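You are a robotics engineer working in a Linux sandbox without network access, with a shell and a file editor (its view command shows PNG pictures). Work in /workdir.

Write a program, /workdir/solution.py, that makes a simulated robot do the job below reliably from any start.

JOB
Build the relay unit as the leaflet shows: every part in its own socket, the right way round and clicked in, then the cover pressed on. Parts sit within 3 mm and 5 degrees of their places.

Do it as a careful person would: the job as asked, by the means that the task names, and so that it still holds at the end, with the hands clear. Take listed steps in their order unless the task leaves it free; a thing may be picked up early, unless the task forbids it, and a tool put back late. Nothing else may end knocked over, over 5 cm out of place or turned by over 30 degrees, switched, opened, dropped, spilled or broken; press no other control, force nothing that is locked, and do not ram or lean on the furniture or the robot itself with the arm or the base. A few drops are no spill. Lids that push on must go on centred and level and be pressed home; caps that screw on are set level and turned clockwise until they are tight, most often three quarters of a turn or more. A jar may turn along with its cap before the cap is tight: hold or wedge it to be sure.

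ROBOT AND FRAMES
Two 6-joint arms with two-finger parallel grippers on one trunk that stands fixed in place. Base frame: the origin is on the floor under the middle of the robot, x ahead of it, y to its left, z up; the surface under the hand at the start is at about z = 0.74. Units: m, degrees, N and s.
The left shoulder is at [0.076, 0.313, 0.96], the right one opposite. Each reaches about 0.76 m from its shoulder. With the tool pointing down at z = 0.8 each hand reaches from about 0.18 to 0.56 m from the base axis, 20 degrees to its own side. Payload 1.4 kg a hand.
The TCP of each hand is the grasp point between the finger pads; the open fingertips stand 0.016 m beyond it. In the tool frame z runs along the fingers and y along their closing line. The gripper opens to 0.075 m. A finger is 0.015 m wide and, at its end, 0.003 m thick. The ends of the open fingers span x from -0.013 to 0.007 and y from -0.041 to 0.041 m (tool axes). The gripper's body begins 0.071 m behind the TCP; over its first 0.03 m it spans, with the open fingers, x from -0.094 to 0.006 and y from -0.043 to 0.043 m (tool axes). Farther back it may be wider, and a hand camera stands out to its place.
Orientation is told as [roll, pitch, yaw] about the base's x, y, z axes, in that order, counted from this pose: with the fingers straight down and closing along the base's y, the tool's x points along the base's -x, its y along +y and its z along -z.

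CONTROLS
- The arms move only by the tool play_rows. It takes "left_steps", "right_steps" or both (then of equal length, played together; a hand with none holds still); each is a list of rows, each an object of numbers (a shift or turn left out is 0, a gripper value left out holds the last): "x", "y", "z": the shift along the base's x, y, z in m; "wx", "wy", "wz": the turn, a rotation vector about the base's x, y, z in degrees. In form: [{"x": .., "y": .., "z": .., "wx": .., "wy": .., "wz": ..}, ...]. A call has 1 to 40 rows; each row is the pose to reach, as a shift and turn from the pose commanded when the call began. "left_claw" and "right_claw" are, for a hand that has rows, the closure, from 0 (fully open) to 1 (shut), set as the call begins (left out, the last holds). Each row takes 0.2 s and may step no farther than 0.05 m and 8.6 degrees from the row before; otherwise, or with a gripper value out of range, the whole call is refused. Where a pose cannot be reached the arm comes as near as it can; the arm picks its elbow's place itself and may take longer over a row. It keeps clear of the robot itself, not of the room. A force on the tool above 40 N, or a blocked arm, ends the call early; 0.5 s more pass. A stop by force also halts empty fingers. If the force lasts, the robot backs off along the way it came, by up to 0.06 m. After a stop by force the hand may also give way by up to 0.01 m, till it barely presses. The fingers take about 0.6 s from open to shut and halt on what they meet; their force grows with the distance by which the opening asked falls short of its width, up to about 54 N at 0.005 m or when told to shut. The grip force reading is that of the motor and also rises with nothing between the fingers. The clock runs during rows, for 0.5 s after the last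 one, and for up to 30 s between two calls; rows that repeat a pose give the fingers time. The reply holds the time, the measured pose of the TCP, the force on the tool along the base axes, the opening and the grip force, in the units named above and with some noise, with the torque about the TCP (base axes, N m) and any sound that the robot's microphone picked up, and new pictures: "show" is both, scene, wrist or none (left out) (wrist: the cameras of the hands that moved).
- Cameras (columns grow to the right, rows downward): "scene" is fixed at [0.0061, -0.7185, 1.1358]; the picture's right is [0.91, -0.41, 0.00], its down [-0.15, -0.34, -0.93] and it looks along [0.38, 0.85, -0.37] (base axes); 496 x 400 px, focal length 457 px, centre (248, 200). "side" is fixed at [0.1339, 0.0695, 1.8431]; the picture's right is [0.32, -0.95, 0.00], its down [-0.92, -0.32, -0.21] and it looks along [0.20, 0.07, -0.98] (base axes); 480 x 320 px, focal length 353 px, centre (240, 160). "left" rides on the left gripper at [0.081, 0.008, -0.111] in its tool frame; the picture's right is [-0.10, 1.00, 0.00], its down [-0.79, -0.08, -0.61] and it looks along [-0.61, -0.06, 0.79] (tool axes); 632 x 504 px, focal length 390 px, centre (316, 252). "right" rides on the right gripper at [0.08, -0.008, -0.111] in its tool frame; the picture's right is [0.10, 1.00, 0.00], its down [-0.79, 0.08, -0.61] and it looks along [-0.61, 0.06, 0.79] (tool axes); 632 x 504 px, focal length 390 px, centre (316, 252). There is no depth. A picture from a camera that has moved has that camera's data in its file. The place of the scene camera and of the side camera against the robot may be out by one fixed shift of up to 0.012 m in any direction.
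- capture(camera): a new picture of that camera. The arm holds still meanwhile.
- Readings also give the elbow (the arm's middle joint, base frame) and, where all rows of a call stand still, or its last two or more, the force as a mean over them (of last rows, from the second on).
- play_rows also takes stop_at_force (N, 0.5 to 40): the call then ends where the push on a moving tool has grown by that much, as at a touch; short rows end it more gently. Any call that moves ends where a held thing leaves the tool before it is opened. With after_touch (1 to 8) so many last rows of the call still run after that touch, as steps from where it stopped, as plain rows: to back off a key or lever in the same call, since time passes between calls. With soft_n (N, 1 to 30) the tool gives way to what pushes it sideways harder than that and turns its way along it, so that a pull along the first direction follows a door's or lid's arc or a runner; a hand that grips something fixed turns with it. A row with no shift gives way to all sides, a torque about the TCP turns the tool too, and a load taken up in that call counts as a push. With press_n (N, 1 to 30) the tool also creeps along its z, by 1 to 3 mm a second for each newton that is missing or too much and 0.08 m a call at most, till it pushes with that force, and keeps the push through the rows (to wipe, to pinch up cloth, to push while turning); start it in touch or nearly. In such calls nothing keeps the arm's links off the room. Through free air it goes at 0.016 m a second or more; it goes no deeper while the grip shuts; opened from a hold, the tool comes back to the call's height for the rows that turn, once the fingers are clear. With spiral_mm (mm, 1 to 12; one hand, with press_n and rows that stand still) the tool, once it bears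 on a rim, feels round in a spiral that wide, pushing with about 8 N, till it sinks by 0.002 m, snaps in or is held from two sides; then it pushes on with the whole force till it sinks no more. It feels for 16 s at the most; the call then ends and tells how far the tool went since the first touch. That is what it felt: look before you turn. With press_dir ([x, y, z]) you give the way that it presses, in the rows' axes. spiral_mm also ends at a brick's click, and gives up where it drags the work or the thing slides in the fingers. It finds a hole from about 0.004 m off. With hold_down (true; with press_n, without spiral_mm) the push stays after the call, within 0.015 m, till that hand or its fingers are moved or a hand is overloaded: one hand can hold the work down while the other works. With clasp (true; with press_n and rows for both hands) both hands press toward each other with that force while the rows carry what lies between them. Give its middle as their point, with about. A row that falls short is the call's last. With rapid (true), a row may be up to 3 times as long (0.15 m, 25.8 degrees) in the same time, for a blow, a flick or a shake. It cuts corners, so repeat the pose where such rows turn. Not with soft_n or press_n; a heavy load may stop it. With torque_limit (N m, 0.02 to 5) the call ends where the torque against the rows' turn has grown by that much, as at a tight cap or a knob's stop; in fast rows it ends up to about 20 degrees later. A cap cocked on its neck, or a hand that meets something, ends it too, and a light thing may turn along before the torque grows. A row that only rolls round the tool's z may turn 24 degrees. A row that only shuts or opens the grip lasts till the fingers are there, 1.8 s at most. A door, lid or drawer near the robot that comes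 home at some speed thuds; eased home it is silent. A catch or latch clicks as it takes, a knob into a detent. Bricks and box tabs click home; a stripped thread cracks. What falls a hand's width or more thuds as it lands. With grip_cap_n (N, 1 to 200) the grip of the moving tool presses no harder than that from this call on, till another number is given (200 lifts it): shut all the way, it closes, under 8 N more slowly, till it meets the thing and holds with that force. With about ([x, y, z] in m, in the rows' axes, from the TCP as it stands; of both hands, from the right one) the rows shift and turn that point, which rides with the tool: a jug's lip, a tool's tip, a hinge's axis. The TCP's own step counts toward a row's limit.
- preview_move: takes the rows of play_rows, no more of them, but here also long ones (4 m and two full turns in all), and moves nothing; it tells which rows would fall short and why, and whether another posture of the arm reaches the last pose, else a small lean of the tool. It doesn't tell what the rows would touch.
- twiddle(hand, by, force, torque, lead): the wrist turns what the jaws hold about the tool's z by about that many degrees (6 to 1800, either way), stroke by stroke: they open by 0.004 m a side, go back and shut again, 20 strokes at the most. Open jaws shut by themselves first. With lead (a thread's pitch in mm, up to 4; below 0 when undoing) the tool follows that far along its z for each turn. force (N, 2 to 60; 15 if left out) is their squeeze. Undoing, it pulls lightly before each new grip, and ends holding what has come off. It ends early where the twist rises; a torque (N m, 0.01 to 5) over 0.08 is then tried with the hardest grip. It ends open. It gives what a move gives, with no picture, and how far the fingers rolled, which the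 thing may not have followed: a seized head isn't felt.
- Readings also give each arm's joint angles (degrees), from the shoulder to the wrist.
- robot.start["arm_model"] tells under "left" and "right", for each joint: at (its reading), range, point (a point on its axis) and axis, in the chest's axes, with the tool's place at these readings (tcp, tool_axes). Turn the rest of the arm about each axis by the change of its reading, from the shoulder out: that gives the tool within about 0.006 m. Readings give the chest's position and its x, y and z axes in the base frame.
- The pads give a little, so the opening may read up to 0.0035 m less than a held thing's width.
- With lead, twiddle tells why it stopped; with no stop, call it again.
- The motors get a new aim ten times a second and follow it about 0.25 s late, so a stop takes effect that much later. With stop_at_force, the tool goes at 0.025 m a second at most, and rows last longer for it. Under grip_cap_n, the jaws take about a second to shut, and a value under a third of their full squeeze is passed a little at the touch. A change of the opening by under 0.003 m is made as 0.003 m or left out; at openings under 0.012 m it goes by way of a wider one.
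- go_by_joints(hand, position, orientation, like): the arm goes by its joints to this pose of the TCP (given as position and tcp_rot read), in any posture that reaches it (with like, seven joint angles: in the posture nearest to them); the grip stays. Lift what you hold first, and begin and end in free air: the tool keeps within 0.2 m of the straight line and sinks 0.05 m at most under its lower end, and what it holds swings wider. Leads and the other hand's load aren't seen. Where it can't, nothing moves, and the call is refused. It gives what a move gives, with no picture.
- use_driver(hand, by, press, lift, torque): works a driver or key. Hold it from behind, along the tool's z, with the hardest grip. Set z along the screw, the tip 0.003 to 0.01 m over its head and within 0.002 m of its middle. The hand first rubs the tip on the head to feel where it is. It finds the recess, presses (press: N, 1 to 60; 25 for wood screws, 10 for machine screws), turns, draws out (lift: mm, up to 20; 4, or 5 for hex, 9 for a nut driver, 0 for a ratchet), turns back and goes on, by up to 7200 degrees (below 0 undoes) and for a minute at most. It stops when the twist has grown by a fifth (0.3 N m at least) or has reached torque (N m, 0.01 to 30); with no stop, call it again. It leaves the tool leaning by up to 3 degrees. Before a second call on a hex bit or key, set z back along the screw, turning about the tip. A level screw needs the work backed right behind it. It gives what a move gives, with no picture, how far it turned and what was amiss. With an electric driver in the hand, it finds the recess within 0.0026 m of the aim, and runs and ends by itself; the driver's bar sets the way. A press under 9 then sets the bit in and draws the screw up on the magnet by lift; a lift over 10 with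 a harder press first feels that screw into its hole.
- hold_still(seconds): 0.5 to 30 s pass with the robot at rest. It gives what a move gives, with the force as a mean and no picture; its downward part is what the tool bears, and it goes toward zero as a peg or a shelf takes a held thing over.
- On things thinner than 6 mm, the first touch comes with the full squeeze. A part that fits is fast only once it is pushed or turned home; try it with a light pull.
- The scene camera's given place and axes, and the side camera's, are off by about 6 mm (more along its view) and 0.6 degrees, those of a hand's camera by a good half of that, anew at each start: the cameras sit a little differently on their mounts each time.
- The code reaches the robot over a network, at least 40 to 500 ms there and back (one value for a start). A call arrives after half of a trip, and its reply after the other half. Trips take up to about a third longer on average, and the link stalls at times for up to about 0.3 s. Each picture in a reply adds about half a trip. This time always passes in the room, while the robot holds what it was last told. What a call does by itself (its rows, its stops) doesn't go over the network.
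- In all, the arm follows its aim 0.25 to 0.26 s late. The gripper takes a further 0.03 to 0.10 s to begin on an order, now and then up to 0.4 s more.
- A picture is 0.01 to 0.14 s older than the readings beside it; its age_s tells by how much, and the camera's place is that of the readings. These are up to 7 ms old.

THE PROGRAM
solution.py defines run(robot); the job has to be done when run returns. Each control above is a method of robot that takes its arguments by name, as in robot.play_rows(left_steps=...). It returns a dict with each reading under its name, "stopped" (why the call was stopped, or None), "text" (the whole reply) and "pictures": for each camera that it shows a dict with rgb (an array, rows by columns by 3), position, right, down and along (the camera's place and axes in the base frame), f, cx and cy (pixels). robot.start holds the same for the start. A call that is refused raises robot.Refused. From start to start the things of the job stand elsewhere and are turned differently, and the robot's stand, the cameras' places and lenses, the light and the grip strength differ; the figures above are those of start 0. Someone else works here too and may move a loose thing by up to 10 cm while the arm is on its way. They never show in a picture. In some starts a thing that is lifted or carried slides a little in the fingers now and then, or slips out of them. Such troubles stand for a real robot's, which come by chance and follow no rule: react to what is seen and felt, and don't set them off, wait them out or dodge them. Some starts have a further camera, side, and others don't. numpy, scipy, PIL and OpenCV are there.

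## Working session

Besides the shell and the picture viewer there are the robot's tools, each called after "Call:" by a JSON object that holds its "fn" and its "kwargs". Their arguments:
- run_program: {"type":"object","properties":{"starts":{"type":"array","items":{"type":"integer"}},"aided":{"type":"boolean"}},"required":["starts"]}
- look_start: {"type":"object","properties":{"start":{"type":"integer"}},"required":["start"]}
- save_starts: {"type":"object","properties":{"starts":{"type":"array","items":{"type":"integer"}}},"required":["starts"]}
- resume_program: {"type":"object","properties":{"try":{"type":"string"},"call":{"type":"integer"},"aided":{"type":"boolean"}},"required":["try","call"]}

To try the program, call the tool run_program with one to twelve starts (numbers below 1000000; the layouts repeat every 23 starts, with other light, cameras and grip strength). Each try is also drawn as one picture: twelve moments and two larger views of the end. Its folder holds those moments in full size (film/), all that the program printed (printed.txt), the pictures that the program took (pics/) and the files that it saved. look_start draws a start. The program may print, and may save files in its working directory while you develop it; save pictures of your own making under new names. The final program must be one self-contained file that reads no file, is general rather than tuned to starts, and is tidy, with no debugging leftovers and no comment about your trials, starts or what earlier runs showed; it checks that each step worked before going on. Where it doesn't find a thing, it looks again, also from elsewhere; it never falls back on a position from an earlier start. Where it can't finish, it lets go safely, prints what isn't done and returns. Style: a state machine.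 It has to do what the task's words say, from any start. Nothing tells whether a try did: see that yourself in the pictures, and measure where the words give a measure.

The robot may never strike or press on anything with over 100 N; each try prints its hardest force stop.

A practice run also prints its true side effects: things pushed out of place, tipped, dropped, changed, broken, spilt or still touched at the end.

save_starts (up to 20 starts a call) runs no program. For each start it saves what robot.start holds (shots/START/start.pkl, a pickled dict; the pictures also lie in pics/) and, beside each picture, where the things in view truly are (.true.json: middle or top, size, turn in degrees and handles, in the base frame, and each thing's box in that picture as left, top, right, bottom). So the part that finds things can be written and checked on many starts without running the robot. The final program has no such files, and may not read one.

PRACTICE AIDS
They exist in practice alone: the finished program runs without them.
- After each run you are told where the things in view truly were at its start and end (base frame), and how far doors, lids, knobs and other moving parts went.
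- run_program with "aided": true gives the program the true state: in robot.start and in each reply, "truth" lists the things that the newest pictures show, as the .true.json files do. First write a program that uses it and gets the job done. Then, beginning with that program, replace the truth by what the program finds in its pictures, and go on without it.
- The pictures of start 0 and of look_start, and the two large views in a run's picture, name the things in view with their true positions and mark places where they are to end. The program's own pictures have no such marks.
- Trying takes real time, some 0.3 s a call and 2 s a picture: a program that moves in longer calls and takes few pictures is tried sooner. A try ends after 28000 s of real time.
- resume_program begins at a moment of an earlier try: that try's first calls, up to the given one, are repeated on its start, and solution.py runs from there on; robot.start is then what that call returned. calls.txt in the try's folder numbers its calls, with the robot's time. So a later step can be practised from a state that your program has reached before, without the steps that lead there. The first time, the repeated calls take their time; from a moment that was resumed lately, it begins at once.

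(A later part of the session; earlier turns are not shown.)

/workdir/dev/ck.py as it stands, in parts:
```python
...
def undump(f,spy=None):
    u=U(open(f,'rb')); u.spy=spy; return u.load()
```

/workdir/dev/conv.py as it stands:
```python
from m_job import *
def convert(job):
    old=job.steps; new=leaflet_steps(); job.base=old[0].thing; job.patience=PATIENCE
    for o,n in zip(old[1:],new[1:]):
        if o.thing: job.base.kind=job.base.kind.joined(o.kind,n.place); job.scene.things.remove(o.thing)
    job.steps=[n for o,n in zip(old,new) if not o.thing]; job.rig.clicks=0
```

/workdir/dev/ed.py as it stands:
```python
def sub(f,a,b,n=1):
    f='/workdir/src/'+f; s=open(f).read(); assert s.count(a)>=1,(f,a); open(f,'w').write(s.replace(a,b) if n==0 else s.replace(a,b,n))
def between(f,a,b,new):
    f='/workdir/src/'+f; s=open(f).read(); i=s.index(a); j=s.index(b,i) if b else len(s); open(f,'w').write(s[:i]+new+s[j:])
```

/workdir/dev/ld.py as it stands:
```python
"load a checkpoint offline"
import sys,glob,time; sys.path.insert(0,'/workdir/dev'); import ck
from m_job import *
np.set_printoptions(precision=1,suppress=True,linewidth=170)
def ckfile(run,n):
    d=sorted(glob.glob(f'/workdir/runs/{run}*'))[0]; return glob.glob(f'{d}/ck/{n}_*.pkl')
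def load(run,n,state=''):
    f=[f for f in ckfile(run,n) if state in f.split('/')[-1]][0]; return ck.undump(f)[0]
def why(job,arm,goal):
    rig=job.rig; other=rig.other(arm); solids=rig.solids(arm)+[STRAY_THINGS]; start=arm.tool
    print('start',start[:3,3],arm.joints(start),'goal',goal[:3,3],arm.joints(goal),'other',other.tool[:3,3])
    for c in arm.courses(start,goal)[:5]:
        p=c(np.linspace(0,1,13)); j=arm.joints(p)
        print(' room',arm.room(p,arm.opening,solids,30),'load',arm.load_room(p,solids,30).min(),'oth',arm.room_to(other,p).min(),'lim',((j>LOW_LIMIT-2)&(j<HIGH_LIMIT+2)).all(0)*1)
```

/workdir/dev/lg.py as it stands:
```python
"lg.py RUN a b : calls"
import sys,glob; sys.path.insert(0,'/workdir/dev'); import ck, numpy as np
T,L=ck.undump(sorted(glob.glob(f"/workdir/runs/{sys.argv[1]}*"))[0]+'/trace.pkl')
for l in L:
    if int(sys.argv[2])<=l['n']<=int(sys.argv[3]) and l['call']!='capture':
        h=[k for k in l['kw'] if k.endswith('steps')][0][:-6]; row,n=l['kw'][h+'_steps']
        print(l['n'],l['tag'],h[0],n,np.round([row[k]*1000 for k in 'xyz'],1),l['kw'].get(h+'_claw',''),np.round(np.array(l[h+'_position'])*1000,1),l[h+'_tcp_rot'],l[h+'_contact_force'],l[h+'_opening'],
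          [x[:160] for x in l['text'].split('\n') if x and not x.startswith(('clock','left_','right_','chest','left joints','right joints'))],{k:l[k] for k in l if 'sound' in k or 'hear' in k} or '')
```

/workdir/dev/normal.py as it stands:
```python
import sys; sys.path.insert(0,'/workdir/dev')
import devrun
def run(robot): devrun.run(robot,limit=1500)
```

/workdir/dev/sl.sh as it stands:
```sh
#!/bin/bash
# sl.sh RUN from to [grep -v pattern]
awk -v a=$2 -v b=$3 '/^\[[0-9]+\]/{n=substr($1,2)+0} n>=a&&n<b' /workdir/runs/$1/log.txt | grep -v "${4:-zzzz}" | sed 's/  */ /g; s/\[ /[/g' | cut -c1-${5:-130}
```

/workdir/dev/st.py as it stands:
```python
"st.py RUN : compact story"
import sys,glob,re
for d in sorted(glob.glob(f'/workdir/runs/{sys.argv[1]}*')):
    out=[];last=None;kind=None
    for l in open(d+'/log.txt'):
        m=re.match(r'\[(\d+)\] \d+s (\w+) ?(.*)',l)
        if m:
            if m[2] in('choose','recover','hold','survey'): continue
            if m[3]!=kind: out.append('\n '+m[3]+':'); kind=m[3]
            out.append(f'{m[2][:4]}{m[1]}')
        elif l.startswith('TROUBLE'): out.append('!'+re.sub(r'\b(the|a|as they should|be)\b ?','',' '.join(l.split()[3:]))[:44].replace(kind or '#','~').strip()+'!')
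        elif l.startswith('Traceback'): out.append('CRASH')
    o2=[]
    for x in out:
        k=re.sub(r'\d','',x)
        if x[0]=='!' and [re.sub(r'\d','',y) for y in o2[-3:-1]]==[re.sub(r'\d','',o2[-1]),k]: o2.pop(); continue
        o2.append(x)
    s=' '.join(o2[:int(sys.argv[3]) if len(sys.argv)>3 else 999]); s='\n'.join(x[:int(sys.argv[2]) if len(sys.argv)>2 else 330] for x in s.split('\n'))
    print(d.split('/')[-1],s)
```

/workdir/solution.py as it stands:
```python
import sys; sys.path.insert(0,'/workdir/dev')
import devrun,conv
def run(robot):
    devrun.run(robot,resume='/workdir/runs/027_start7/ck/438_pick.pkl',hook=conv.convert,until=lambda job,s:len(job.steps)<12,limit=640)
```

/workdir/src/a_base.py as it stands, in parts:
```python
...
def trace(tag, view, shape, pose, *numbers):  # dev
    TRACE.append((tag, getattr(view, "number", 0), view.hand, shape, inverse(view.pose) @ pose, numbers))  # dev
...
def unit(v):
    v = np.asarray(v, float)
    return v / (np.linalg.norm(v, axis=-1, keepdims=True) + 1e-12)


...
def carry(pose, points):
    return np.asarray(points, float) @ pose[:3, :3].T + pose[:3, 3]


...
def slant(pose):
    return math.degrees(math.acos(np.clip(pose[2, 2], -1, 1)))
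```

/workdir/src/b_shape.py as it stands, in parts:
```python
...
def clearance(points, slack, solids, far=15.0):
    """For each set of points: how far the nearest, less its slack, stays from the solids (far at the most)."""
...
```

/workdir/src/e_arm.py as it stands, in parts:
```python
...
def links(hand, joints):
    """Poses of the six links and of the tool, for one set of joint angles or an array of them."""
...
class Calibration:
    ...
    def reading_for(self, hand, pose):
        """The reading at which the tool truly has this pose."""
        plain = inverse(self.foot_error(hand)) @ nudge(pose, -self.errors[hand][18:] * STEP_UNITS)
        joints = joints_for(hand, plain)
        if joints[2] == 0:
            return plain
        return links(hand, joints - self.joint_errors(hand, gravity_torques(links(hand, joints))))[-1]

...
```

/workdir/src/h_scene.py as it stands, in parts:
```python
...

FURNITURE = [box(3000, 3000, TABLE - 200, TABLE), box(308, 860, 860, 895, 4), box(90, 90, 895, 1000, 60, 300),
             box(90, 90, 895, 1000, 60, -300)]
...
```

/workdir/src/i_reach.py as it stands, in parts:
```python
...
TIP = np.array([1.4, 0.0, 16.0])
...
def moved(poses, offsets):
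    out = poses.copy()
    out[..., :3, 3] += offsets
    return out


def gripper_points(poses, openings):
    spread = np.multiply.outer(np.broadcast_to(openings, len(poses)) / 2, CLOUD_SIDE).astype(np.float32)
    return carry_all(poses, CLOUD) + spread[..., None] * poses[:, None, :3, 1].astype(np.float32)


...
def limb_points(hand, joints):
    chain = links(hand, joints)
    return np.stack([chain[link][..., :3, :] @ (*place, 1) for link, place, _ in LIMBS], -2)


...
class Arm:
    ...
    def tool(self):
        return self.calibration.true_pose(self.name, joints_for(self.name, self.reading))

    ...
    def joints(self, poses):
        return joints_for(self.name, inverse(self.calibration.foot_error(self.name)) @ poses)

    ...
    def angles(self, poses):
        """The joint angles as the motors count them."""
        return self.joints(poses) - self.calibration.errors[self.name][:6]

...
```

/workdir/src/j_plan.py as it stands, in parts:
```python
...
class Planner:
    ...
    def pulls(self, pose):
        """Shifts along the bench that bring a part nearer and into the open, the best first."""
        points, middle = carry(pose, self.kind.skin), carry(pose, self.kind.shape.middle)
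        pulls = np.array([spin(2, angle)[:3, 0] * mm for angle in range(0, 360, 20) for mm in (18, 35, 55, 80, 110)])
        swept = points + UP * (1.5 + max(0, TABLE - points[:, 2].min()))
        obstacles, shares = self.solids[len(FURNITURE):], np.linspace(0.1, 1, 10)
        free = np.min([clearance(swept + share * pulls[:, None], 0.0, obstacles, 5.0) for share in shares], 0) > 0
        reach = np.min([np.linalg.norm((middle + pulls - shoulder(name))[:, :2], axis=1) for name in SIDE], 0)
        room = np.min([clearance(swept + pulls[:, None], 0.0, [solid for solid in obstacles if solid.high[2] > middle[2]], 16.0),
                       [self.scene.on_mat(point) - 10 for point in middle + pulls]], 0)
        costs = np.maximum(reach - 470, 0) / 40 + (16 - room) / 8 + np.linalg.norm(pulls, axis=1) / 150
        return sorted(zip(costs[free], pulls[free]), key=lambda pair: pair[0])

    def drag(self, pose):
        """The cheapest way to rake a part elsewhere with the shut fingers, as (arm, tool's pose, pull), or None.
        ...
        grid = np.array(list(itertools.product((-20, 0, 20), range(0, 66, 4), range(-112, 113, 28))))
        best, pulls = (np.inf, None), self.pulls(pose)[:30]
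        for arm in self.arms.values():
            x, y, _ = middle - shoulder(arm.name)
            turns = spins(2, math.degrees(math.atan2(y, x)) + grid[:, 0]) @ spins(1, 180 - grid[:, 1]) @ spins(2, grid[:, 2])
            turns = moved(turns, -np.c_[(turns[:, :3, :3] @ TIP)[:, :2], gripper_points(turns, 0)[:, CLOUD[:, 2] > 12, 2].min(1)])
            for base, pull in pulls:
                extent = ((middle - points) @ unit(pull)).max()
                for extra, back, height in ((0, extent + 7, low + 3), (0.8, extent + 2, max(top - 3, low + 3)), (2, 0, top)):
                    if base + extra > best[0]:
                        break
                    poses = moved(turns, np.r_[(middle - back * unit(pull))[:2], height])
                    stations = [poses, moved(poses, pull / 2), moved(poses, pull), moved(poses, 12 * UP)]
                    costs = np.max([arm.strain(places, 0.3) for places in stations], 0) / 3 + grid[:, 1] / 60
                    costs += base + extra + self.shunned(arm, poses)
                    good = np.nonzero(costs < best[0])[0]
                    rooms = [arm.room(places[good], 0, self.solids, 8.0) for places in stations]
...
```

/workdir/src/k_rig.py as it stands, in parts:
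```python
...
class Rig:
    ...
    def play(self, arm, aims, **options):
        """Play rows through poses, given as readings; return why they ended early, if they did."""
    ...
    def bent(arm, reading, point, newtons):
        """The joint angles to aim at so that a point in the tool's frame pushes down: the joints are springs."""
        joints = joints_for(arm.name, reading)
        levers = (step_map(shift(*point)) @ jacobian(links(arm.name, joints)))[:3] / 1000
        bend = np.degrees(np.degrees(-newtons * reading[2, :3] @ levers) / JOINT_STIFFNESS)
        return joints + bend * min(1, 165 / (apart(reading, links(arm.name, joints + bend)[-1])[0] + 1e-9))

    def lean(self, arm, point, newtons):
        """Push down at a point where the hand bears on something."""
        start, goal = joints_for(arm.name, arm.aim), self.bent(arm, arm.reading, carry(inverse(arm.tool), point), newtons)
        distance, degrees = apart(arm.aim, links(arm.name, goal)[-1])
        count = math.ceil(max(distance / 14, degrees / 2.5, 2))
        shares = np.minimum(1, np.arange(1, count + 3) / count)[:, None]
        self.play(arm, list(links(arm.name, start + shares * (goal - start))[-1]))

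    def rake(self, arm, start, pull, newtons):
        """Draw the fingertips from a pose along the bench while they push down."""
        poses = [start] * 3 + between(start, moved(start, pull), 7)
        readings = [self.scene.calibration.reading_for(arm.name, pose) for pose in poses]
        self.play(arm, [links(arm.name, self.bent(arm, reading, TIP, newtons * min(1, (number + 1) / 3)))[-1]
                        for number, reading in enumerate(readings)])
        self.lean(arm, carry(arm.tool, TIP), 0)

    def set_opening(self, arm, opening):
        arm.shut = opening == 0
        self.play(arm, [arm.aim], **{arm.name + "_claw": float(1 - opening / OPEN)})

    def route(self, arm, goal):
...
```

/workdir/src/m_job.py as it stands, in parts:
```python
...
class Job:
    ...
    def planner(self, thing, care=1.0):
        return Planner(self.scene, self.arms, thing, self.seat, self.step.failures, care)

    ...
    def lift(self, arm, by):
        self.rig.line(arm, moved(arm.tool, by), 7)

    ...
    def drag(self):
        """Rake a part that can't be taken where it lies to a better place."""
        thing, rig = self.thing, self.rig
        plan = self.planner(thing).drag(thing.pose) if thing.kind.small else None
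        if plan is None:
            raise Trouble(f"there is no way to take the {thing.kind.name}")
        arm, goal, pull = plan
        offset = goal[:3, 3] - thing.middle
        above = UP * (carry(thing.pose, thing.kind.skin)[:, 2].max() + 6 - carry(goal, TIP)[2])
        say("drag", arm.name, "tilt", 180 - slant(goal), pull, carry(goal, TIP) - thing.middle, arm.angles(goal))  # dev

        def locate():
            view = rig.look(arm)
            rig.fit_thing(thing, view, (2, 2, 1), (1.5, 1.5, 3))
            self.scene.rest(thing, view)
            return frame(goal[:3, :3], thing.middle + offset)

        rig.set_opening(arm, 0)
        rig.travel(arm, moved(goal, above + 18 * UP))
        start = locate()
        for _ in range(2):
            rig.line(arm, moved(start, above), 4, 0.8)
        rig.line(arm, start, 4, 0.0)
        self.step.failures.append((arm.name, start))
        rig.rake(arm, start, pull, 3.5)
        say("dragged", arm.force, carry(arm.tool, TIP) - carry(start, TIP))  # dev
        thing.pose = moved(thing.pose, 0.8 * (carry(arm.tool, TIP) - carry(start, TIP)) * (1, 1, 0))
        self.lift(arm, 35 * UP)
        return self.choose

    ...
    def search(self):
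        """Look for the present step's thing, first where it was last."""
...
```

```bash
cd /workdir; dev/sl.sh 030_start7 0 999 "close in\|meet\|choose\|review" 150 | head -70
```

```text
[438] 0s pick orange relay
[438] 0s drag orange relay
 drag left tilt 44.00 [-3.1 17.7 0. ] [4.9 -27.7 -2.2] [5.2 85. 31.2 23.6 -12.8 98.3]
 thing orange relay 0.90 [2.1 2.4 -0.1 0.5 -1.4 -0.4]
 dragged [-3.7 -0.9 0.6] [0.5 1. -1.8]
[448] 7s inspect orange relay
 first 129.15 0.92 [1. 0. -0.] [759.5 384.7 751.1]
[453] 12s pick orange relay
[453] 13s drag orange relay
 drag left tilt 44.00 [-3.1 17.7 0. ] [4.9 -27.7 -2.2] [5.3 85.6 29.6 25.5 14.6 -99.1]
 thing orange relay 0.88 [2.8 -0.8 1.7 0. -1.2 0.5]
 dragged [-0.3 0.7 0. ] [-2. 1. -2.2]
[462] 18s inspect orange relay
 first 134.55 0.92 [1. 0. -0.] [759.7 384.9 751.7]
[468] 25s pick orange relay
[468] 25s drag orange relay
 drag left tilt 48.00 [-3.1 17.7 0. ] [4.9 -27.7 -0.6] [5.7 85.1 29.2 21.5 -14. 69.8]
 thing orange relay 0.91 [0.4 1.5 -0.7 0.4 -0.9 -0.4]
 dragged [9.8 1. -2.7] [-1.3 1.8 -2.8]
[478] 31s inspect orange relay
 first 130.75 0.92 [1. 0. -0.] [759.5 383.9 751.3]
[483] 36s pick orange relay
[483] 37s drag orange relay
 drag left tilt 52.00 [-3.1 -17.7 0. ] [4.5 25.7 -0.4] [9.6 83.2 35.5 13.2 13.5 -65.8]
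 thing orange relay 0.90 [-3.5 -0.1 3.2 -0.1 -0.5 0.3]
 dragged [-2.1 -0.5 -0.2] [4.2 -4.1 4.9]
[492] 42s inspect orange relay
 first 133.93 0.92 [1. 0. -0.] [760.2 378.5 750.5]
[498] 48s pick orange relay
[498] 48s drag orange relay
 drag left tilt 48.00 [-3.1 -17.7 0. ] [4.5 25.5 -2.1] [9.7 81.8 40. 14. 12.2 -94.4]
 thing orange relay 0.87 [-0.4 -1.2 2.7 -0.4 0.6 0.7]
 dragged [-3. 0.8 -0.2] [0.4 -1.5 1.6]
[507] 55s inspect orange relay
 first 129.32 0.92 [1. 0. -0.] [757.8 371.7 751.1]
[513] 61s pick orange relay
[513] 61s drag orange relay
 drag left tilt 48.00 [3.1 -17.7 0. ] [-4.9 27.8 -0.6] [6.1 84.5 31.3 18.6 -0.2 57.1]
 thing orange relay 0.90 [2.4 2.9 1.4 0.1 -0.7 -0.4]
 dragged [-2. 0. 0.4] [0.6 -0. -4. ]
[522] 67s inspect orange relay
 first 123.54 0.92 [1. 0. -0.] [757.8 370.7 751.1]
[527] 73s pick orange relay
[527] 73s drag orange relay
 drag left tilt 48.00 [-3.1 17.7 0. ] [4.9 -27.6 -0.6] [3.6 85.3 29.2 22.3 16.1 -70.4]
 thing orange relay 0.91 [0.3 1.3 1.2 0.2 -0.6 0.4]
 dragged [-2.4 -0.2 0.6] [0. 2.5 -1.2]
[536] 78s inspect orange relay
 first 128.63 0.92 [1. 0. -0.] [757.9 370.7 751.7]
[542] 84s pick orange relay
[542] 85s drag orange relay
 drag left tilt 44.00 [3.1 -17.7 0. ] [-4.9 27.8 -2.2] [9.8 81.4 38.3 21.1 -16.5 102.6]
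 thing orange relay 0.91 [1.3 0.8 1.7 0.2 -1.2 0. ]
 dragged [0.5 0.1 -0.2] [0.1 -0.6 -1.5]
[552] 92s inspect orange relay
 first 136.72 0.92 [1. 0. -0.] [760.3 371.1 751.6]
[557] 97s pick orange relay
[557] 97s drag orange relay
 drag left tilt 44.00 [3.1 -17.7 0. ] [-4.9 28. -2.2] [5.1 84.9 31. 22.5 0.2 84.5]
 thing orange relay 0.89 [0.8 1.9 -1.3 0.4 -0.9 0. ]
 dragged [-1.7 0.2 0.4] [-1.9 -2.6 -4.4]
[567] 104s inspect orange relay
 first 134.80 0.92 [1. 0. -0.] [760.4 369.8 751.4]
[572] 109s pick orange relay
[572] 110s drag orange relay
 drag left tilt 48.00 [-3.1 17.7 0. ] [4.9 -27.8 -2.1] [3.6 79.8 44.2 12.9 16. -98.2]
 thing orange relay 0.90 [-0.6 -1.2 3.3 -0.1 -0.5 0.2]
 dragged [1.3 -0.3 -0.2] [0. 1.5 -1.4]
[581] 116s inspect orange relay
 first 134.40 0.92 [1. 0. -0.] [760.7 370.1 751.7]
```

```bash
cd /workdir/dev; python - <<'E'
from ed import *
f='j_plan.py'
sub(f,"(18, 35, 55, 80, 110)","(24, 40, 60, 85, 110)")
sub(f,"np.maximum(reach - 470, 0) / 40","np.maximum(reach - 470, 0) / 20")
sub(f,"(0.8, extent + 2, max(top - 3, low + 3)), (2, 0, top))","(0.5, extent + 2, max(top - 3, low + 3)), (1.5, 0, top))")
between('k_rig.py','    def rake(','    def set_opening','''    def rake(self, arm, start, pull, newtons):
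        """Draw the fingertips from a pose along the bench while they push down, and make up for what they lag behind."""
        first, done, more = arm.tool, np.zeros(3), pull
        for _ in range(2):
            poses = [moved(start, done)] * 2 + between(moved(start, done), moved(start, done + more), 7)
            readings = [self.scene.calibration.reading_for(arm.name, pose) for pose in poses + poses[-1:]]
            self.play(arm, [links(arm.name, self.bent(arm, reading, TIP, newtons))[-1] for reading in readings])
            lag = (pull + carry(first, TIP) - carry(arm.tool, TIP)) @ unit(pull)
            done, more = done + more, unit(pull) * np.clip(lag, 1, 25)
        self.lean(arm, carry(arm.tool, TIP), 0)

''')
sub('m_job.py',"rig.rake(arm, start, pull, 3.5)","rig.rake(arm, start, pull, 1.5 if above[2] > 10 else 4.0)")
from ld import *
import conv
job=load('027_start7',438,'pick'); conv.convert(job)
t=time.time(); p=job.planner(job.thing); print(p.pulls(job.thing.pose)[:8]); arm,goal,pull=p.drag(job.thing.pose); print(time.time()-t,arm.name,180-slant(goal),pull,carry(goal,TIP)-job.thing.middle,arm.angles(goal))
E
sed -i 's/limit=640/limit=560/' ../solution.py
```

```text
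[(np.float64(9.483750049128663), array([-56.4, -20.5,   0. ])), (np.float64(9.646027142666629), array([-55. , -95.3,   0. ])), (np.float64(9.83788038354423), array([-46. , -38.6,   0. ])), (np.float64(9.843088713166447), array([-56.4,  20.5,   0. ])), (np.float64(9.920366315636787), array([-60.,   0.,   0.])), (np.float64(10.10346875554379), array([-42.5, -73.6,   0. ])), (np.float64(10.104420954617144), array([-65.1, -54.6,   0. ])), (np.float64(10.189054459573633), array([-40.,   0.,   0.]))]
1.6435260772705078 left 44.0 [-56.4 -20.5   0. ] [0.  0.  8.3] [  8.1  82.3  34.3  23.6  12.8 -96.9]
```

Call:
{"fn": "resume_program", "kwargs": {"try": "027_start7", "call": 438, "aided": true}}

```text
start 7: the program ran to its end; ended at 872 s after 107 calls; force stops 0; side effects: none; picture: runs/031_start7/film.png
truly, at the start (base frame, m): relay board middle [0.418, 0.469, 0.766], turned -81.0 degrees; orange relay middle [0.637, 0.463, 0.754], turned 126.0 degrees; red fuse middle [0.429, 0.104, 0.742], turned -70.0 degrees; terminal block middle [0.394, -0.061, 0.747], turned -88.0 degrees; blue relay middle [0.57, 0.341, 0.763], turned -90.0 degrees; yellow fuse middle [0.632, 0.041, 0.742], turned 111.0 degrees; terminal block middle [0.342, -0.081, 0.747], turned 46.0 degrees; blue relay middle [0.559, 0.256, 0.754], turned -90.0 degrees; blue fuse middle [0.795, -0.233, 0.742], turned -108.0 degrees; terminal block middle [0.408, -0.008, 0.747], turned 115.0 degrees; orange relay middle [0.753, 0.395, 0.746], turned 65.0 degrees; green fuse middle [0.704, -0.09, 0.742], turned -140.0 degrees; terminal block middle [0.701, 0.083, 0.747], turned 60.0 degrees; radio module middle [0.662, 0.527, 0.748], turned 53.0 degrees; heat sink middle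 [0.347, 0.139, 0.75], turned -84.0 degrees; clear cover middle [0.414, -0.262, 0.763], turned 81.0 degrees
truly, at the end (base frame, m): relay board middle [0.533, 0.1, 0.775], turned -90.0 degrees; orange relay middle [0.533, 0.172, 0.78], turned -91.0 degrees; terminal block middle [0.394, -0.061, 0.747], turned -88.0 degrees; blue relay middle [0.533, 0.141, 0.78], turned -91.0 degrees; yellow fuse middle [0.632, 0.041, 0.742], turned 111.0 degrees; terminal block middle [0.342, -0.081, 0.747], turned 46.0 degrees; blue relay middle [0.533, 0.059, 0.78], turned -91.0 degrees; blue fuse middle [0.795, -0.233, 0.742], turned -108.0 degrees; terminal block middle [0.408, -0.008, 0.747], turned 115.0 degrees; orange relay middle [0.533, 0.028, 0.78], turned -90.0 degrees; green fuse middle [0.704, -0.09, 0.742], turned -140.0 degrees; terminal block middle [0.701, 0.083, 0.747], turned 60.0 degrees; heat sink middle [0.347, 0.139, 0.75], turned -84.0 degrees; clear cover middle [0.414, -0.262, 0.763], turned 81.0 degrees; relay unit housing middle [0.533, 0.1, 0.76], turned -90.0 degrees; fuse holder middle [0.598, -0.165, 0.747], turned -90.0 degrees
calls 545 troubles 1 left 11 75s
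```

```bash
cd /workdir; dev/sl.sh 031_start7 0 999 "close in\|meet\|choose\|review\|thing\|held\| pick \| drag o\|inspect" 150 | head -50
```

```text
 drag left tilt 44.00 [-56.4 -20.5 0. ] [0. 0. 8.3] [8.1 82.3 34.3 23.6 12.8 -96.9]
 dragged [-2.3 0.7 0.1] [-55.5 -18.9 -1.5]
 first 683.73 0.91 [1. -0. -0.] [712.6 363.4 747.2]
 drag left tilt 40.00 [-4.2 -23.6 0. ] [4.6 26. -2.3] [4.7 72.1 55.2 15.1 0.4 84.1]
 dragged [1.2 -0.2 0. ] [-1. -20.4 3.8]
 first 165.00 0.91 [1. 0. -0.] [705.1 342.9 750.2]
 down [1. -0.7 0.1] 0.00
 gripped 27.70 of 29.00 off [-0.4 -1.1 0.3 0.2 -0. 0.1]
[482] 26s hold orange relay
 plan left set down 9.97
[483] 28s set_down orange relay
TROUBLE 489 set_down the left arm was stopped: out of reach
[489] 33s recover orange relay
 first 397.61 0.90 [1. -0. -0.] [348.4 44.8 746.6]
 plan right hand over 5.13 tilt 0.00 grasp 0.34 29.00 0.00
 down [-1.1 -0.7 -3. ] 0.00
 down [-0.2 -0.2 0.9] 0.00
 gripped 28.10 of 29.00 off [0.2 -0.1 -0.9 0. -0.1 -0.1]
[505] 44s hold orange relay
 plan right hand over 4.63
[506] 45s hand_over orange relay
 gripped 11.90 of 13.00 off [0.6 0.2 0.9 0.3 0. 0.1]
[524] 58s hold orange relay
 plan left insert 2.67
[525] 59s insert orange relay
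 lowered [1.5 1.4 7.6 0.4 -0. 0.1] 1.51 [2.3 -1.2 4.6] 0
 lowered [-0.1 -1. 7.2 -0. 0. -0.4] 1.09 [-3.8 2.2 3.7] 0
[539] 70s push orange relay
 leant [-0.1 -1.1 5.9 -0.6 0.2 -0.2] [-1.5 0.7 8.3]
 pushed 17 [-0.4 0.7 14.5] 1
[542] 73s release orange relay
```

```bash
cd /workdir; python dev/lg.py 031_start7 483 490 | cut -c1-330; cp dev/normal.py solution.py; sed -i 's/limit=1500/limit=1800/' dev/normal.py solution.py
```

```text
484 set_down l 20 [-350.8 -285.4    8.6]  [322.9  55.  790.9] [2.5, -39.4, -3.6] [-1.9, -0.1, 2.3] 0.0277 [] 
486 set_down l 7 [ -0.5  -0.6 -20.7]  [322.7  54.  770.8] [3.2, -39.1, -4.0] [-0.6, 0.0, 1.2] 0.0277 [] 
487 set_down l 6 [ -0.4  -0.  -14. ]  [324.1  52.2 759.1] [2.7, -39.4, -3.7] [-0.5, 0.4, 2.0] 0.0277 [] 
488 set_down l 1 [0. 0. 0.] 0.42666666666666664 [323.9  52.2 758.8] [2.6, -39.3, -3.7] [0.0, -0.1, 0.6] 0.0428 [] 
489 set_down l 6 [-10.4  -1.5  35.2]  [321.9  53.1 767.7] [2.6, -39.2, -3.7] [1.5, -1.0, -1.7] 0.0428 ["left hand out of reach, approached as far as the arm can: row 2 (row 2: the arm would meet the robot's body; short by 0.004 m and 0.0 degrees)"] 
490 recover l 4 [ 0. -0.  0.]  [321.9  53.1 767.6] [2.6, -39.2, -3.7] [1.4, -0.9, -1.0] 0.0428 [] 
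```

```bash
cd /workdir/dev; cat > t40.py <<'E'
from ld import *
import re
job=load('031_start7',489,'recover'); arm=job.arms['left']
for dz in (-9,0,5,20):
    p=moved(arm.tool,(-.3*dz,0,dz))[None]; l=limb_points('left',arm.joints(p))[0]
    print(dz,[round(float(clearance(l[None,i:i+1],LIMB_RADII[i],FURNITURE[1:],99)[0])) for i in range(10)],clearance(gripper_points(p,43),CLOUD_PLAY,FURNITURE[1:],99),l[6:8])
for f in glob.glob('/workdir/runs/02[0-9]*/trace.pkl'):
    try: T,L=ck.undump(f)
    except Exception as e: continue
    for l in L:
        m=re.search(r'out of reach.*\((.*)\)',l.get('text',''))
        if m: print(f[14:25],l['n'],l['tag'],m[1][:100])
E
python t40.py | head -30
```

```text
-9 [34, 87, 99, 99, 99, 99, 38, 49, 72, 31] [29] [[229.   73.3 978.5]
 [249.5  45.8 912.9]]
0 [37, 90, 99, 99, 97, 99, 47, 46, 70, 22] [20] [[226.7  73.3 987.7]
 [246.9  45.8 922. ]]
5 [38, 92, 99, 99, 95, 99, 52, 45, 68, 17] [18] [[225.5  73.2 992.8]
 [245.5  45.9 927. ]]
20 [41, 97, 99, 99, 89, 99, 68, 41, 64, 2] [14] [[ 221.8   73.1 1008. ]
 [ 241.2   45.9  942.1]]
023_start1/ 461 pick 1 is at the shoulder); short by 0.023 m and 6.0 degrees
023_start1/ 462 pick 1 is at the shoulder); short by 0.016 m and 4.0 degrees
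027_start7/ 1431 set_down row 3: the arm would meet the robot's body; short by 0.006 m and 0.0 degrees
027_start7/ 1435 set_down row 1: the arm would meet the robot's body; short by 0.015 m and 0.0 degrees
027_start7/ 1437 recover row 1: the arm would meet the robot's body; short by 0.007 m and 0.0 degrees
023_start12 637 inspect 1 is at the shoulder); short by 0.012 m and 1.0 degrees
```

```bash
cd /workdir/dev; python - <<'E'
from ed import *
sub('h_scene.py',"box(308, 860, 860, 895, 4)","box(360, 890, 835, 920, 4)")
sub('m_job.py',"""                self.lift(arm, 35 * UP)
        if self.holder""","""                self.lift(arm, 35 * UP + (15 * (arm.tool[0, 3] < 350), 0, 0))
        if self.holder""")
E
```

```text
(no output)
```

Call:
{"fn": "run_program", "kwargs": {"starts": [0,2,3,7], "aided": true}}

```text
start 0: the program ran to its end; ended at 1582 s after 1054 calls; force stops 0; side effects: none; picture: runs/032_start0/film.png
truly, at the start (base frame, m): relay board middle [0.284, 0.487, 0.769], turned -57.0 degrees; orange relay middle [0.719, 0.421, 0.746], turned 136.0 degrees; red fuse middle [0.258, -0.068, 0.742], turned -7.0 degrees; terminal block middle [0.257, 0.076, 0.747], turned 67.0 degrees; blue relay middle [0.503, 0.389, 0.754], turned -98.0 degrees; yellow fuse middle [0.579, 0.057, 0.742], turned -33.0 degrees; terminal block middle [0.313, 0.081, 0.747], turned -20.0 degrees; blue relay middle [0.485, 0.277, 0.754], turned 90.0 degrees; blue fuse middle [0.499, -0.274, 0.742], turned 88.0 degrees; terminal block middle [0.649, -0.132, 0.747], turned -105.0 degrees; orange relay middle [0.578, 0.421, 0.751], turned -9.0 degrees; green fuse middle [0.598, -0.219, 0.742], turned -145.0 degrees; terminal block middle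 [0.445, -0.116, 0.755], turned -105.0 degrees; radio module middle [0.581, 0.207, 0.748], turned 94.0 degrees; heat sink middle [0.566, 0.563, 0.75], turned 51.0 degrees; clear cover middle [0.326, -0.225, 0.763], turned 92.0 degrees
truly, at the end (base frame, m): relay board middle [0.433, 0.149, 0.775], turned -90.0 degrees; orange relay middle [0.433, 0.077, 0.78], turned -90.0 degrees; red fuse middle [0.471, 0.221, 0.775], turned -90.0 degrees; terminal block middle [0.391, 0.108, 0.775], turned -90.0 degrees; blue relay middle [0.433, 0.108, 0.78], turned -90.0 degrees; yellow fuse middle [0.472, 0.19, 0.775], turned 90.0 degrees; terminal block middle [0.391, 0.19, 0.775], turned -90.0 degrees; blue relay middle [0.432, 0.19, 0.78], turned -90.0 degrees; blue fuse middle [0.472, 0.108, 0.775], turned 90.0 degrees; terminal block middle [0.391, 0.077, 0.775], turned -90.0 degrees; orange relay middle [0.432, 0.221, 0.78], turned -90.0 degrees; green fuse middle [0.472, 0.077, 0.775], turned 90.0 degrees; terminal block middle [0.39, 0.221, 0.775], turned -90.0 degrees; radio module middle [0.472, 0.149, 0.773], turned -90.0 degrees; heat sink middle [0.392, 0.149, 0.775], turned -90.0 degrees; clear cover middle [0.433, 0.15, 0.787], turned 90.0 degrees
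calls 1054 troubles 1 left 0 783s

start 2: the program ran to its end; ended at 1021 s after 521 calls; force stops 0; side effects: none; picture: runs/032_start2/film.png
truly, at the start (base frame, m): relay board middle [0.333, 0.42, 0.769], turned -90.0 degrees; orange relay middle [0.518, 0.523, 0.751], turned 92.0 degrees; red fuse middle [0.567, 0.082, 0.742], turned 32.0 degrees; terminal block middle [0.652, -0.08, 0.747], turned 103.0 degrees; blue relay middle [0.651, 0.423, 0.746], turned 74.0 degrees; yellow fuse middle [0.366, -0.273, 0.742], turned 170.0 degrees; terminal block middle [0.5, -0.023, 0.755], turned -83.0 degrees; blue relay middle [0.524, 0.305, 0.754], turned -138.0 degrees; blue fuse middle [0.687, -0.121, 0.742], turned 172.0 degrees; terminal block middle [0.541, -0.211, 0.755], turned -113.0 degrees; orange relay middle [0.437, 0.457, 0.754], turned 169.0 degrees; green fuse middle [0.329, 0.166, 0.742], turned 46.0 degrees; terminal block middle [0.6, 0.009, 0.747], turned -125.0 degrees; radio module middle [0.534, 0.425, 0.756], turned 0.0 degrees; heat sink middle [0.233, 0.288, 0.75], turned 165.0 degrees; clear cover middle [0.304, -0.095, 0.763], turned -67.0 degrees
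truly, at the end (base frame, m): relay board middle [0.433, 0.15, 0.775], turned -90.0 degrees; orange relay middle [0.433, 0.078, 0.78], turned -90.0 degrees; red fuse middle [0.472, 0.222, 0.775], turned -90.0 degrees; terminal block middle [0.652, -0.08, 0.747], turned 103.0 degrees; blue relay middle [0.433, 0.109, 0.78], turned -90.0 degrees; yellow fuse middle [0.472, 0.191, 0.775], turned -90.0 degrees; terminal block middle [0.5, -0.023, 0.755], turned -83.0 degrees; blue relay middle [0.433, 0.191, 0.78], turned -90.0 degrees; blue fuse middle [0.239, -0.188, 0.742], turned -87.0 degrees; terminal block middle [0.541, -0.211, 0.755], turned -113.0 degrees; orange relay middle [0.433, 0.222, 0.78], turned -91.0 degrees; green fuse middle [0.329, 0.166, 0.742], turned 46.0 degrees; terminal block middle [0.6, 0.009, 0.747], turned -125.0 degrees; radio module middle [0.534, 0.425, 0.756], turned 0.0 degrees; heat sink middle [0.233, 0.288, 0.75], turned 165.0 degrees; clear cover middle [0.304, -0.095, 0.763], turned -67.0 degrees
calls 521 troubles 16 left 9 433s

start 3: the program ran to its end; ended at 2587 s after 1596 calls; force stops 1, the hardest at 40 N; side effects: none; picture: runs/032_start3/film.png
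truly, at the start (base frame, m): relay board middle [0.265, 0.336, 0.769], turned 94.0 degrees; orange relay middle [0.416, 0.473, 0.753], turned -173.0 degrees; red fuse middle [0.349, -0.029, 0.747], turned 48.0 degrees; terminal block middle [0.313, 0.174, 0.747], turned -17.0 degrees; blue relay middle [0.514, 0.346, 0.754], turned -177.0 degrees; yellow fuse middle [0.553, -0.3, 0.75], turned 126.0 degrees; terminal block middle [0.463, -0.058, 0.747], turned -170.0 degrees; blue relay middle [0.493, 0.288, 0.754], turned -35.0 degrees; blue fuse middle [0.511, -0.243, 0.75], turned -66.0 degrees; terminal block middle [0.627, -0.233, 0.747], turned -22.0 degrees; orange relay middle [0.428, 0.419, 0.754], turned 174.0 degrees; green fuse middle [0.654, -0.181, 0.742], turned -144.0 degrees; terminal block middle [0.576, 0.062, 0.747], turned 124.0 degrees; radio module middle [0.555, 0.433, 0.756], turned -11.0 degrees; heat sink middle [0.483, 0.496, 0.754], turned 107.0 degrees; clear cover middle [0.327, -0.183, 0.763], turned 114.0 degrees
truly, at the end (base frame, m): relay board middle [0.434, 0.1, 0.775], turned -90.0 degrees; orange relay middle [0.434, 0.028, 0.78], turned -90.0 degrees; red fuse middle [0.473, 0.172, 0.775], turned -90.0 degrees; terminal block middle [0.392, 0.141, 0.775], turned -89.0 degrees; blue relay middle [0.434, 0.141, 0.78], turned -90.0 degrees; yellow fuse middle [0.473, 0.141, 0.775], turned 89.0 degrees; terminal block middle [0.392, 0.172, 0.775], turned -91.0 degrees; blue relay middle [0.434, 0.059, 0.78], turned -90.0 degrees; blue fuse middle [0.473, 0.059, 0.775], turned 89.0 degrees; terminal block middle [0.392, 0.059, 0.775], turned -90.0 degrees; orange relay middle [0.434, 0.172, 0.78], turned -90.0 degrees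; green fuse middle [0.473, 0.028, 0.775], turned -90.0 degrees; terminal block middle [0.392, 0.028, 0.775], turned -90.0 degrees; radio module middle [0.473, 0.1, 0.773], turned -90.0 degrees; heat sink middle [0.393, 0.1, 0.775], turned 90.0 degrees; clear cover middle [0.433, 0.1, 0.787], turned 90.0 degrees
calls 1596 troubles 12 left 0 1208s

start 7: the program ran to its end; ended at 1668 s after 905 calls; force stops 0; side effects: none; picture: runs/032_start7/film.png
truly, at the start (base frame, m): relay board middle [0.418, 0.469, 0.766], turned -81.0 degrees; orange relay middle [0.637, 0.463, 0.754], turned 126.0 degrees; red fuse middle [0.429, 0.104, 0.742], turned -70.0 degrees; terminal block middle [0.394, -0.061, 0.747], turned -88.0 degrees; blue relay middle [0.57, 0.341, 0.763], turned -90.0 degrees; yellow fuse middle [0.632, 0.041, 0.742], turned 111.0 degrees; terminal block middle [0.342, -0.081, 0.747], turned 46.0 degrees; blue relay middle [0.559, 0.256, 0.754], turned -90.0 degrees; blue fuse middle [0.795, -0.233, 0.742], turned -108.0 degrees; terminal block middle [0.408, -0.008, 0.747], turned 115.0 degrees; orange relay middle [0.753, 0.395, 0.746], turned 65.0 degrees; green fuse middle [0.704, -0.09, 0.742], turned -140.0 degrees; terminal block middle [0.701, 0.083, 0.747], turned 60.0 degrees; radio module middle [0.662, 0.527, 0.748], turned 53.0 degrees; heat sink middle [0.347, 0.139, 0.75], turned -84.0 degrees; clear cover middle [0.414, -0.262, 0.763], turned 81.0 degrees
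truly, at the end (base frame, m): relay board middle [0.533, 0.1, 0.775], turned -90.0 degrees; orange relay middle [0.532, 0.172, 0.78], turned -90.0 degrees; terminal block middle [0.394, -0.061, 0.747], turned -88.0 degrees; blue relay middle [0.533, 0.141, 0.78], turned -89.0 degrees; terminal block middle [0.342, -0.081, 0.747], turned 46.0 degrees; blue relay middle [0.533, 0.059, 0.78], turned -89.0 degrees; blue fuse middle [0.342, 0.037, 0.742], turned -179.0 degrees; terminal block middle [0.408, -0.008, 0.747], turned 115.0 degrees; orange relay middle [0.534, 0.028, 0.78], turned -90.0 degrees; green fuse middle [0.704, -0.09, 0.742], turned -140.0 degrees; terminal block middle [0.701, 0.083, 0.747], turned 60.0 degrees; radio module middle [0.662, 0.527, 0.748], turned 53.0 degrees; heat sink middle [0.347, 0.139, 0.75], turned -84.0 degrees; clear cover middle [0.414, -0.262, 0.763], turned 81.0 degrees; board rest middle [0.427, 0.383, 0.748], turned -99.0 degrees; relay holder middle [0.598, 0.365, 0.746], turned -90.0 degrees
calls 905 troubles 0 left 9 682s
```

```bash
cd /workdir; python dev/st.py 032 260
```

```text
032_start0 
 board: insp32 pick34 inse43 push49 rele51 
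 orange relay: insp55 pick57 set_68 insp75 pick78 hand87 inse109 push127 rele130 
 blue relay: insp133 pick135 set_144 insp150 pick153 hand166 inse182 push188 rele191 insp194 pick198 hand209 inse230 push265 rele268 
 orange relay: insp271 pick279 hand292 inse312 push329 rele332 
 red fuse: insp335 pick340 hand350 inse367 push377 rele380 
 yellow fuse: insp383 pick386 set_397 insp403 pick408 hand421 inse441 push449 rele452 
 blue fuse: insp455 pick460 hand471 inse493 push505 rele508 
 green fuse: insp511 pick514 set_526 insp533 pick539 hand550 inse570 push584 rele587 
 terminal block: insp590 pick593 hand604 inse629 push637 rele640 insp643 pick646 hand657 inse677 push687 rele690 insp693 pick699 set_712 insp718 pick720 hand729 inse750 push770 set_775 insp781 pick784 inse794 push810 !~ did not go in! inse816 push828 rele831 i
 heat sink: insp933 pick939 inse952 push965 inse970 push978 rele981 
 radio module: insp984 pick986 inse1000 push1013 rele1016 
 cover: insp1019 pick1022 inse1036 push1044 rele1049 
 : fini1052
032_start2 
 board: insp32 pick34 inse47 push57 rele59 
 orange relay: insp63 pick67 set_78 insp84 pick86 hand98 inse115 push125 rele128 
 blue relay: insp131 pick135 set_146 insp152 pick154 hand166 inse186 push200 rele203 insp206 pick210 set_221 insp227 pick230 inse239 push248 rele251 
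 orange relay: insp254 pick258 hand269 inse289 push300 rele303 
 red fuse: insp306 pick311 set_324 insp330 pick336 hand350 inse369 push377 rele380 
 yellow fuse: insp383 pick388 hand397 inse419 push431 rele434 
 blue fuse: insp437 pick443 drag443 insp454 pick460 put_471 sear475 insp477 pick480 put_492 sear496 insp498 pick503 drag503 insp514 pick517 drag517 !there is no way to take ~! insp519 !no hand can see spot! fini519
032_start3 
 board: insp32 pick34 inse43 push54 rele56 
 orange relay: insp60 pick64 set_73 insp79 pick82 hand91 inse111 push119 rele123 
 blue relay: insp126 pick130 set_143 insp149 pick152 hand161 inse181 push191 rele194 insp197 pick199 hand210 inse233 push248 rele251 
 orange relay: insp254 pick257 hand270 inse293 push308 rele311 
 red fuse: insp314 pick322 !fingers did not close on ~! insp335 pick340 set_351 insp357 pick363 hand377 inse400 push410 rele412 
 yellow fuse: insp415 pick420 hand433 inse452 push466 inse474 push484 !~ did not go in! inse493 push502 inse510 push522 !~ did not go in! inse531 push540 inse548 push558 !~ did not go in! put_566 sear570 insp572 pick575 inse588 push597 inse605 push613 !~ did n
 blue fuse: insp637 pick642 hand651 inse670 push676 rele679 
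 green fuse: insp682 pick688 drag688 insp698 pick703 !fingers did not close on ~! insp718 pick722 drag722 insp733 pick737 hand750 put_785 sear789 insp794 pick801 put_817 sear821 insp823 pick828 hand842 inse868 push876 rele879 
 terminal block: insp882 pick887 hand898 inse917 push925 rele928 insp931 pick934 hand946 inse969 push977 rele980 insp983 pick989 hand1004 !fingers did not close on ~! put_1089 insp1094 pick1100 hand1114 inse1137 push1153 rele1156 sear1159 insp1206 pick1214 han
 heat sink: insp1435 insp1445 insp1454 sear1463 insp1465 pick1467 inse1478 push1488 rele1491 
 radio module: sear1494 insp1534 pick1538 inse1547 push1557 rele1560 
 cover: insp1563 pick1566 inse1578 push1586 rele1591 
 : fini1594
032_start7 
 board: insp32 pick34 inse47 push57 rele59 
 orange relay: insp63 pick67 set_80 insp86 pick92 hand103 inse132 push144 rele147 
 blue relay: insp150 pick152 inse161 push173 rele176 insp179 pick181 set_194 insp200 pick202 hand214 inse239 push259 rele262 
 orange relay: insp265 pick270 drag270 insp280 pick282 drag282 insp293 pick295 set_308 insp314 pick316 inse329 push338 rele341 
 red fuse: insp344 pick350 hand359 inse382 push398 rele401 
 yellow fuse: insp404 pick410 drag410 insp421 pick425 drag425 insp436 pick442 drag442 insp452 pick457 drag457 insp467 pick471 drag471 insp481 pick485 drag485 insp495 pick500 drag500 insp510 pick516 set_527 insp533 sear536 insp541 pick547 hand557 inse577 push58
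 blue fuse: insp619 pick625 drag625 insp635 insp638 pick643 drag643 insp654 insp656 pick661 drag661 insp671 insp674 pick679 drag679 insp690 insp692 pick694 put_707 sear711 insp713 pick716 set_730 insp736 pick742 set_754 insp760 pick765 set_777 insp783 pick788 
```

```bash
cd /workdir; dev/sl.sh 032_start2 437 999 "close in\|meet\|choose\|thing\|down \[" 130 | head -60; dev/sl.sh 032_start7 690 800 "close in\|meet\|choose\|thing\|down \[" 130 | head -70
```

```text
[437] 347s inspect blue fuse
 first 65.58 0.80 [-0. 1. 0.] [691.1 -121.5 742.2]
 review 325.83 0.84 [-0. 1. 0.]
[443] 353s pick blue fuse
[443] 354s drag blue fuse
 drag right tilt 44.00 [-84.3 -70.7 0. ] [15.6 13.1 2. ] [17.1 71.4 60.5 8.4 -15. 99.5]
 dragged [-1.3 -0.4 0. ] [-84.6 -66.2 0.8]
[454] 360s inspect blue fuse
 first 144.67 0.80 [-0. 1. 0.] [607.7 -187.8 742.1]
 review 464.33 0.84 [-0. 1. -0.]
[460] 367s pick blue fuse
 plan right pick 4.12 tilt 30.00 grasp 1.33 19.00 13.00
 gripped 19.40 of 19.00 off [0.4 0.7 -0.6 -0.1 0.1 0.2]
[470] 372s hold blue fuse
 held 0.47 [1.5 0.4 2.9 -0.1 -4.8 -0.2]
 plan right None inf
[471] 373s put_aside blue fuse
[475] 377s search blue fuse
[477] 379s inspect blue fuse
 first 202.34 0.89 [0. 1. 0.] [249.2 -206.5 742.2]
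[480] 384s pick blue fuse
 plan right pick 5.28 tilt 0.00 grasp 1.07 19.00 38.00
 gripped 20.70 of 19.00 off [-0.8 -0.6 -0. 0.2 -0.1 -0.1]
[491] 391s hold blue fuse
 held 0.47 [-0.3 0.1 4. 0.1 -17.2 0.6]
 plan right None inf
[492] 392s put_aside blue fuse
[496] 395s search blue fuse
[498] 397s inspect blue fuse
 first 178.07 0.90 [0. 1. 0.] [248.7 -210.5 742.3]
 review 516.81 0.89 [0. 1. -0.]
[503] 405s pick blue fuse
[503] 405s drag blue fuse
 drag right tilt 0.00 [-4.2 23.6 0. ] [2.9 -16.6 0.7] [31.7 17. 145.9 19.3 -0.5 -57.9]
 dragged [-0.4 0. 0.1] [-4.7 22.7 2.2]
[514] 412s inspect blue fuse
 first 363.90 0.89 [0. 1. -0.] [243.2 -188.9 742.3]
[517] 419s pick blue fuse
[517] 420s drag blue fuse
TROUBLE 517 drag there is no way to take the blue fuse
[517] 428s recover blue fuse
[519] 431s inspect blue fuse
TROUBLE 519 inspect no hand can see the spot
[519] 431s recover blue fuse
[519] 431s inspect blue fuse
TROUBLE 519 inspect no hand can see the spot
[519] 431s recover blue fuse
[519] 431s inspect blue fuse
TROUBLE 519 inspect no hand can see the spot
[519] 431s recover blue fuse
[519] 431s inspect blue fuse
TROUBLE 519 inspect no hand can see the spot
[519] 431s recover blue fuse
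[519] 431s inspect blue fuse
TROUBLE 519 inspect no hand can see the spot
[519] 431s recover blue fuse
[519] 431s inspect blue fuse
TROUBLE 519 inspect no hand can see the spot
[519] 431s recover blue fuse
[519] 431s inspect blue fuse
[690] 528s inspect blue fuse
[692] 530s inspect blue fuse
 first 253.86 0.89 [-0. 1. -0.] [673. -290.7 742.2]
[694] 532s pick blue fuse
 plan right pick 7.03 tilt 30.00 grasp 2.22 19.00 26.00
 gripped 17.30 of 19.00 off [1. -0.2 -1.1 0.2 -0.1 0.2]
[706] 538s hold blue fuse
 held 0.81 [0.5 0. 2.1 -0. 0.3 -0.1]
 plan right None inf
[707] 539s put_aside blue fuse
[711] 542s search blue fuse
[713] 543s inspect blue fuse
 first 264.76 0.86 [-0. 1. -0.] [398.5 -118.1 742.2]
[716] 548s pick blue fuse
 plan right pick 1.50 tilt 0.00 grasp 0.87 19.00 0.00
 gripped 17.30 of 19.00 off [-0.3 0.2 0.3 0.1 -0.1 -0.1]
[729] 555s hold blue fuse
 held 0.66 [0.2 -0.1 -1.5 -0. 0.9 0.1]
 plan right set down 16.18
[730] 557s set_down blue fuse
 held 0.81 [0.8 -0. 0.5 -0. -3.7 -0. ]
[736] 560s inspect blue fuse
 first 105.54 0.82 [-0. 1. 0.] [344. 28.9 742.2]
 review 550.29 0.91 [0. 1. -0.]
[742] 567s pick blue fuse
 plan left pick 1.51 tilt 0.00 grasp 0.87 19.00 0.00
 gripped 17.30 of 19.00 off [-1.1 0.9 0.6 -0.2 -0.2 -0. ]
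[753] 574s hold blue fuse
 held 0.82 [1.2 0. -1.9 -0. -1.7 -0. ]
 plan left set down 16.20
[754] 575s set_down blue fuse
 held 0.83 [0.5 0.1 -0.8 -0. -0.2 -0. ]
[760] 578s inspect blue fuse
 first 135.17 0.83 [0. 1. 0.] [345.8 30.5 742.1]
 review 600.64 0.91 [0. 1. -0.]
[765] 584s pick blue fuse
 plan left pick 1.54 tilt 0.00 grasp 0.87 19.00 0.00
 gripped 17.30 of 19.00 off [0.2 1.1 0.5 0.2 0.1 -0.3]
[776] 591s hold blue fuse
 held 0.81 [2.2 0. -1.3 0.1 -1.9 -0.1]
 plan left set down 16.27
[777] 592s set_down blue fuse
 held 0.78 [0.6 0. -0.6 -0. -1.2 0. ]
[783] 595s inspect blue fuse
 first 134.41 0.83 [0. 1. 0.] [345.3 29.7 742.1]
 review 588.82 0.91 [0. 1. -0.]
[788] 601s pick blue fuse
 plan left pick 1.52 tilt 0.00 grasp 0.87 19.00 0.00
 gripped 17.30 of 19.00 off [-1.6 1.2 0.3 -0.1 -0.3 -0.1]
[797] 607s hold blue fuse
 held 0.83 [1.2 0.1 -1.6 0. -1.8 0. ]
 plan left set down 16.23
[798] 608s set_down blue fuse
 held 0.75 [-0.1 0.2 -0.4 0.1 0.5 -0.3]
```

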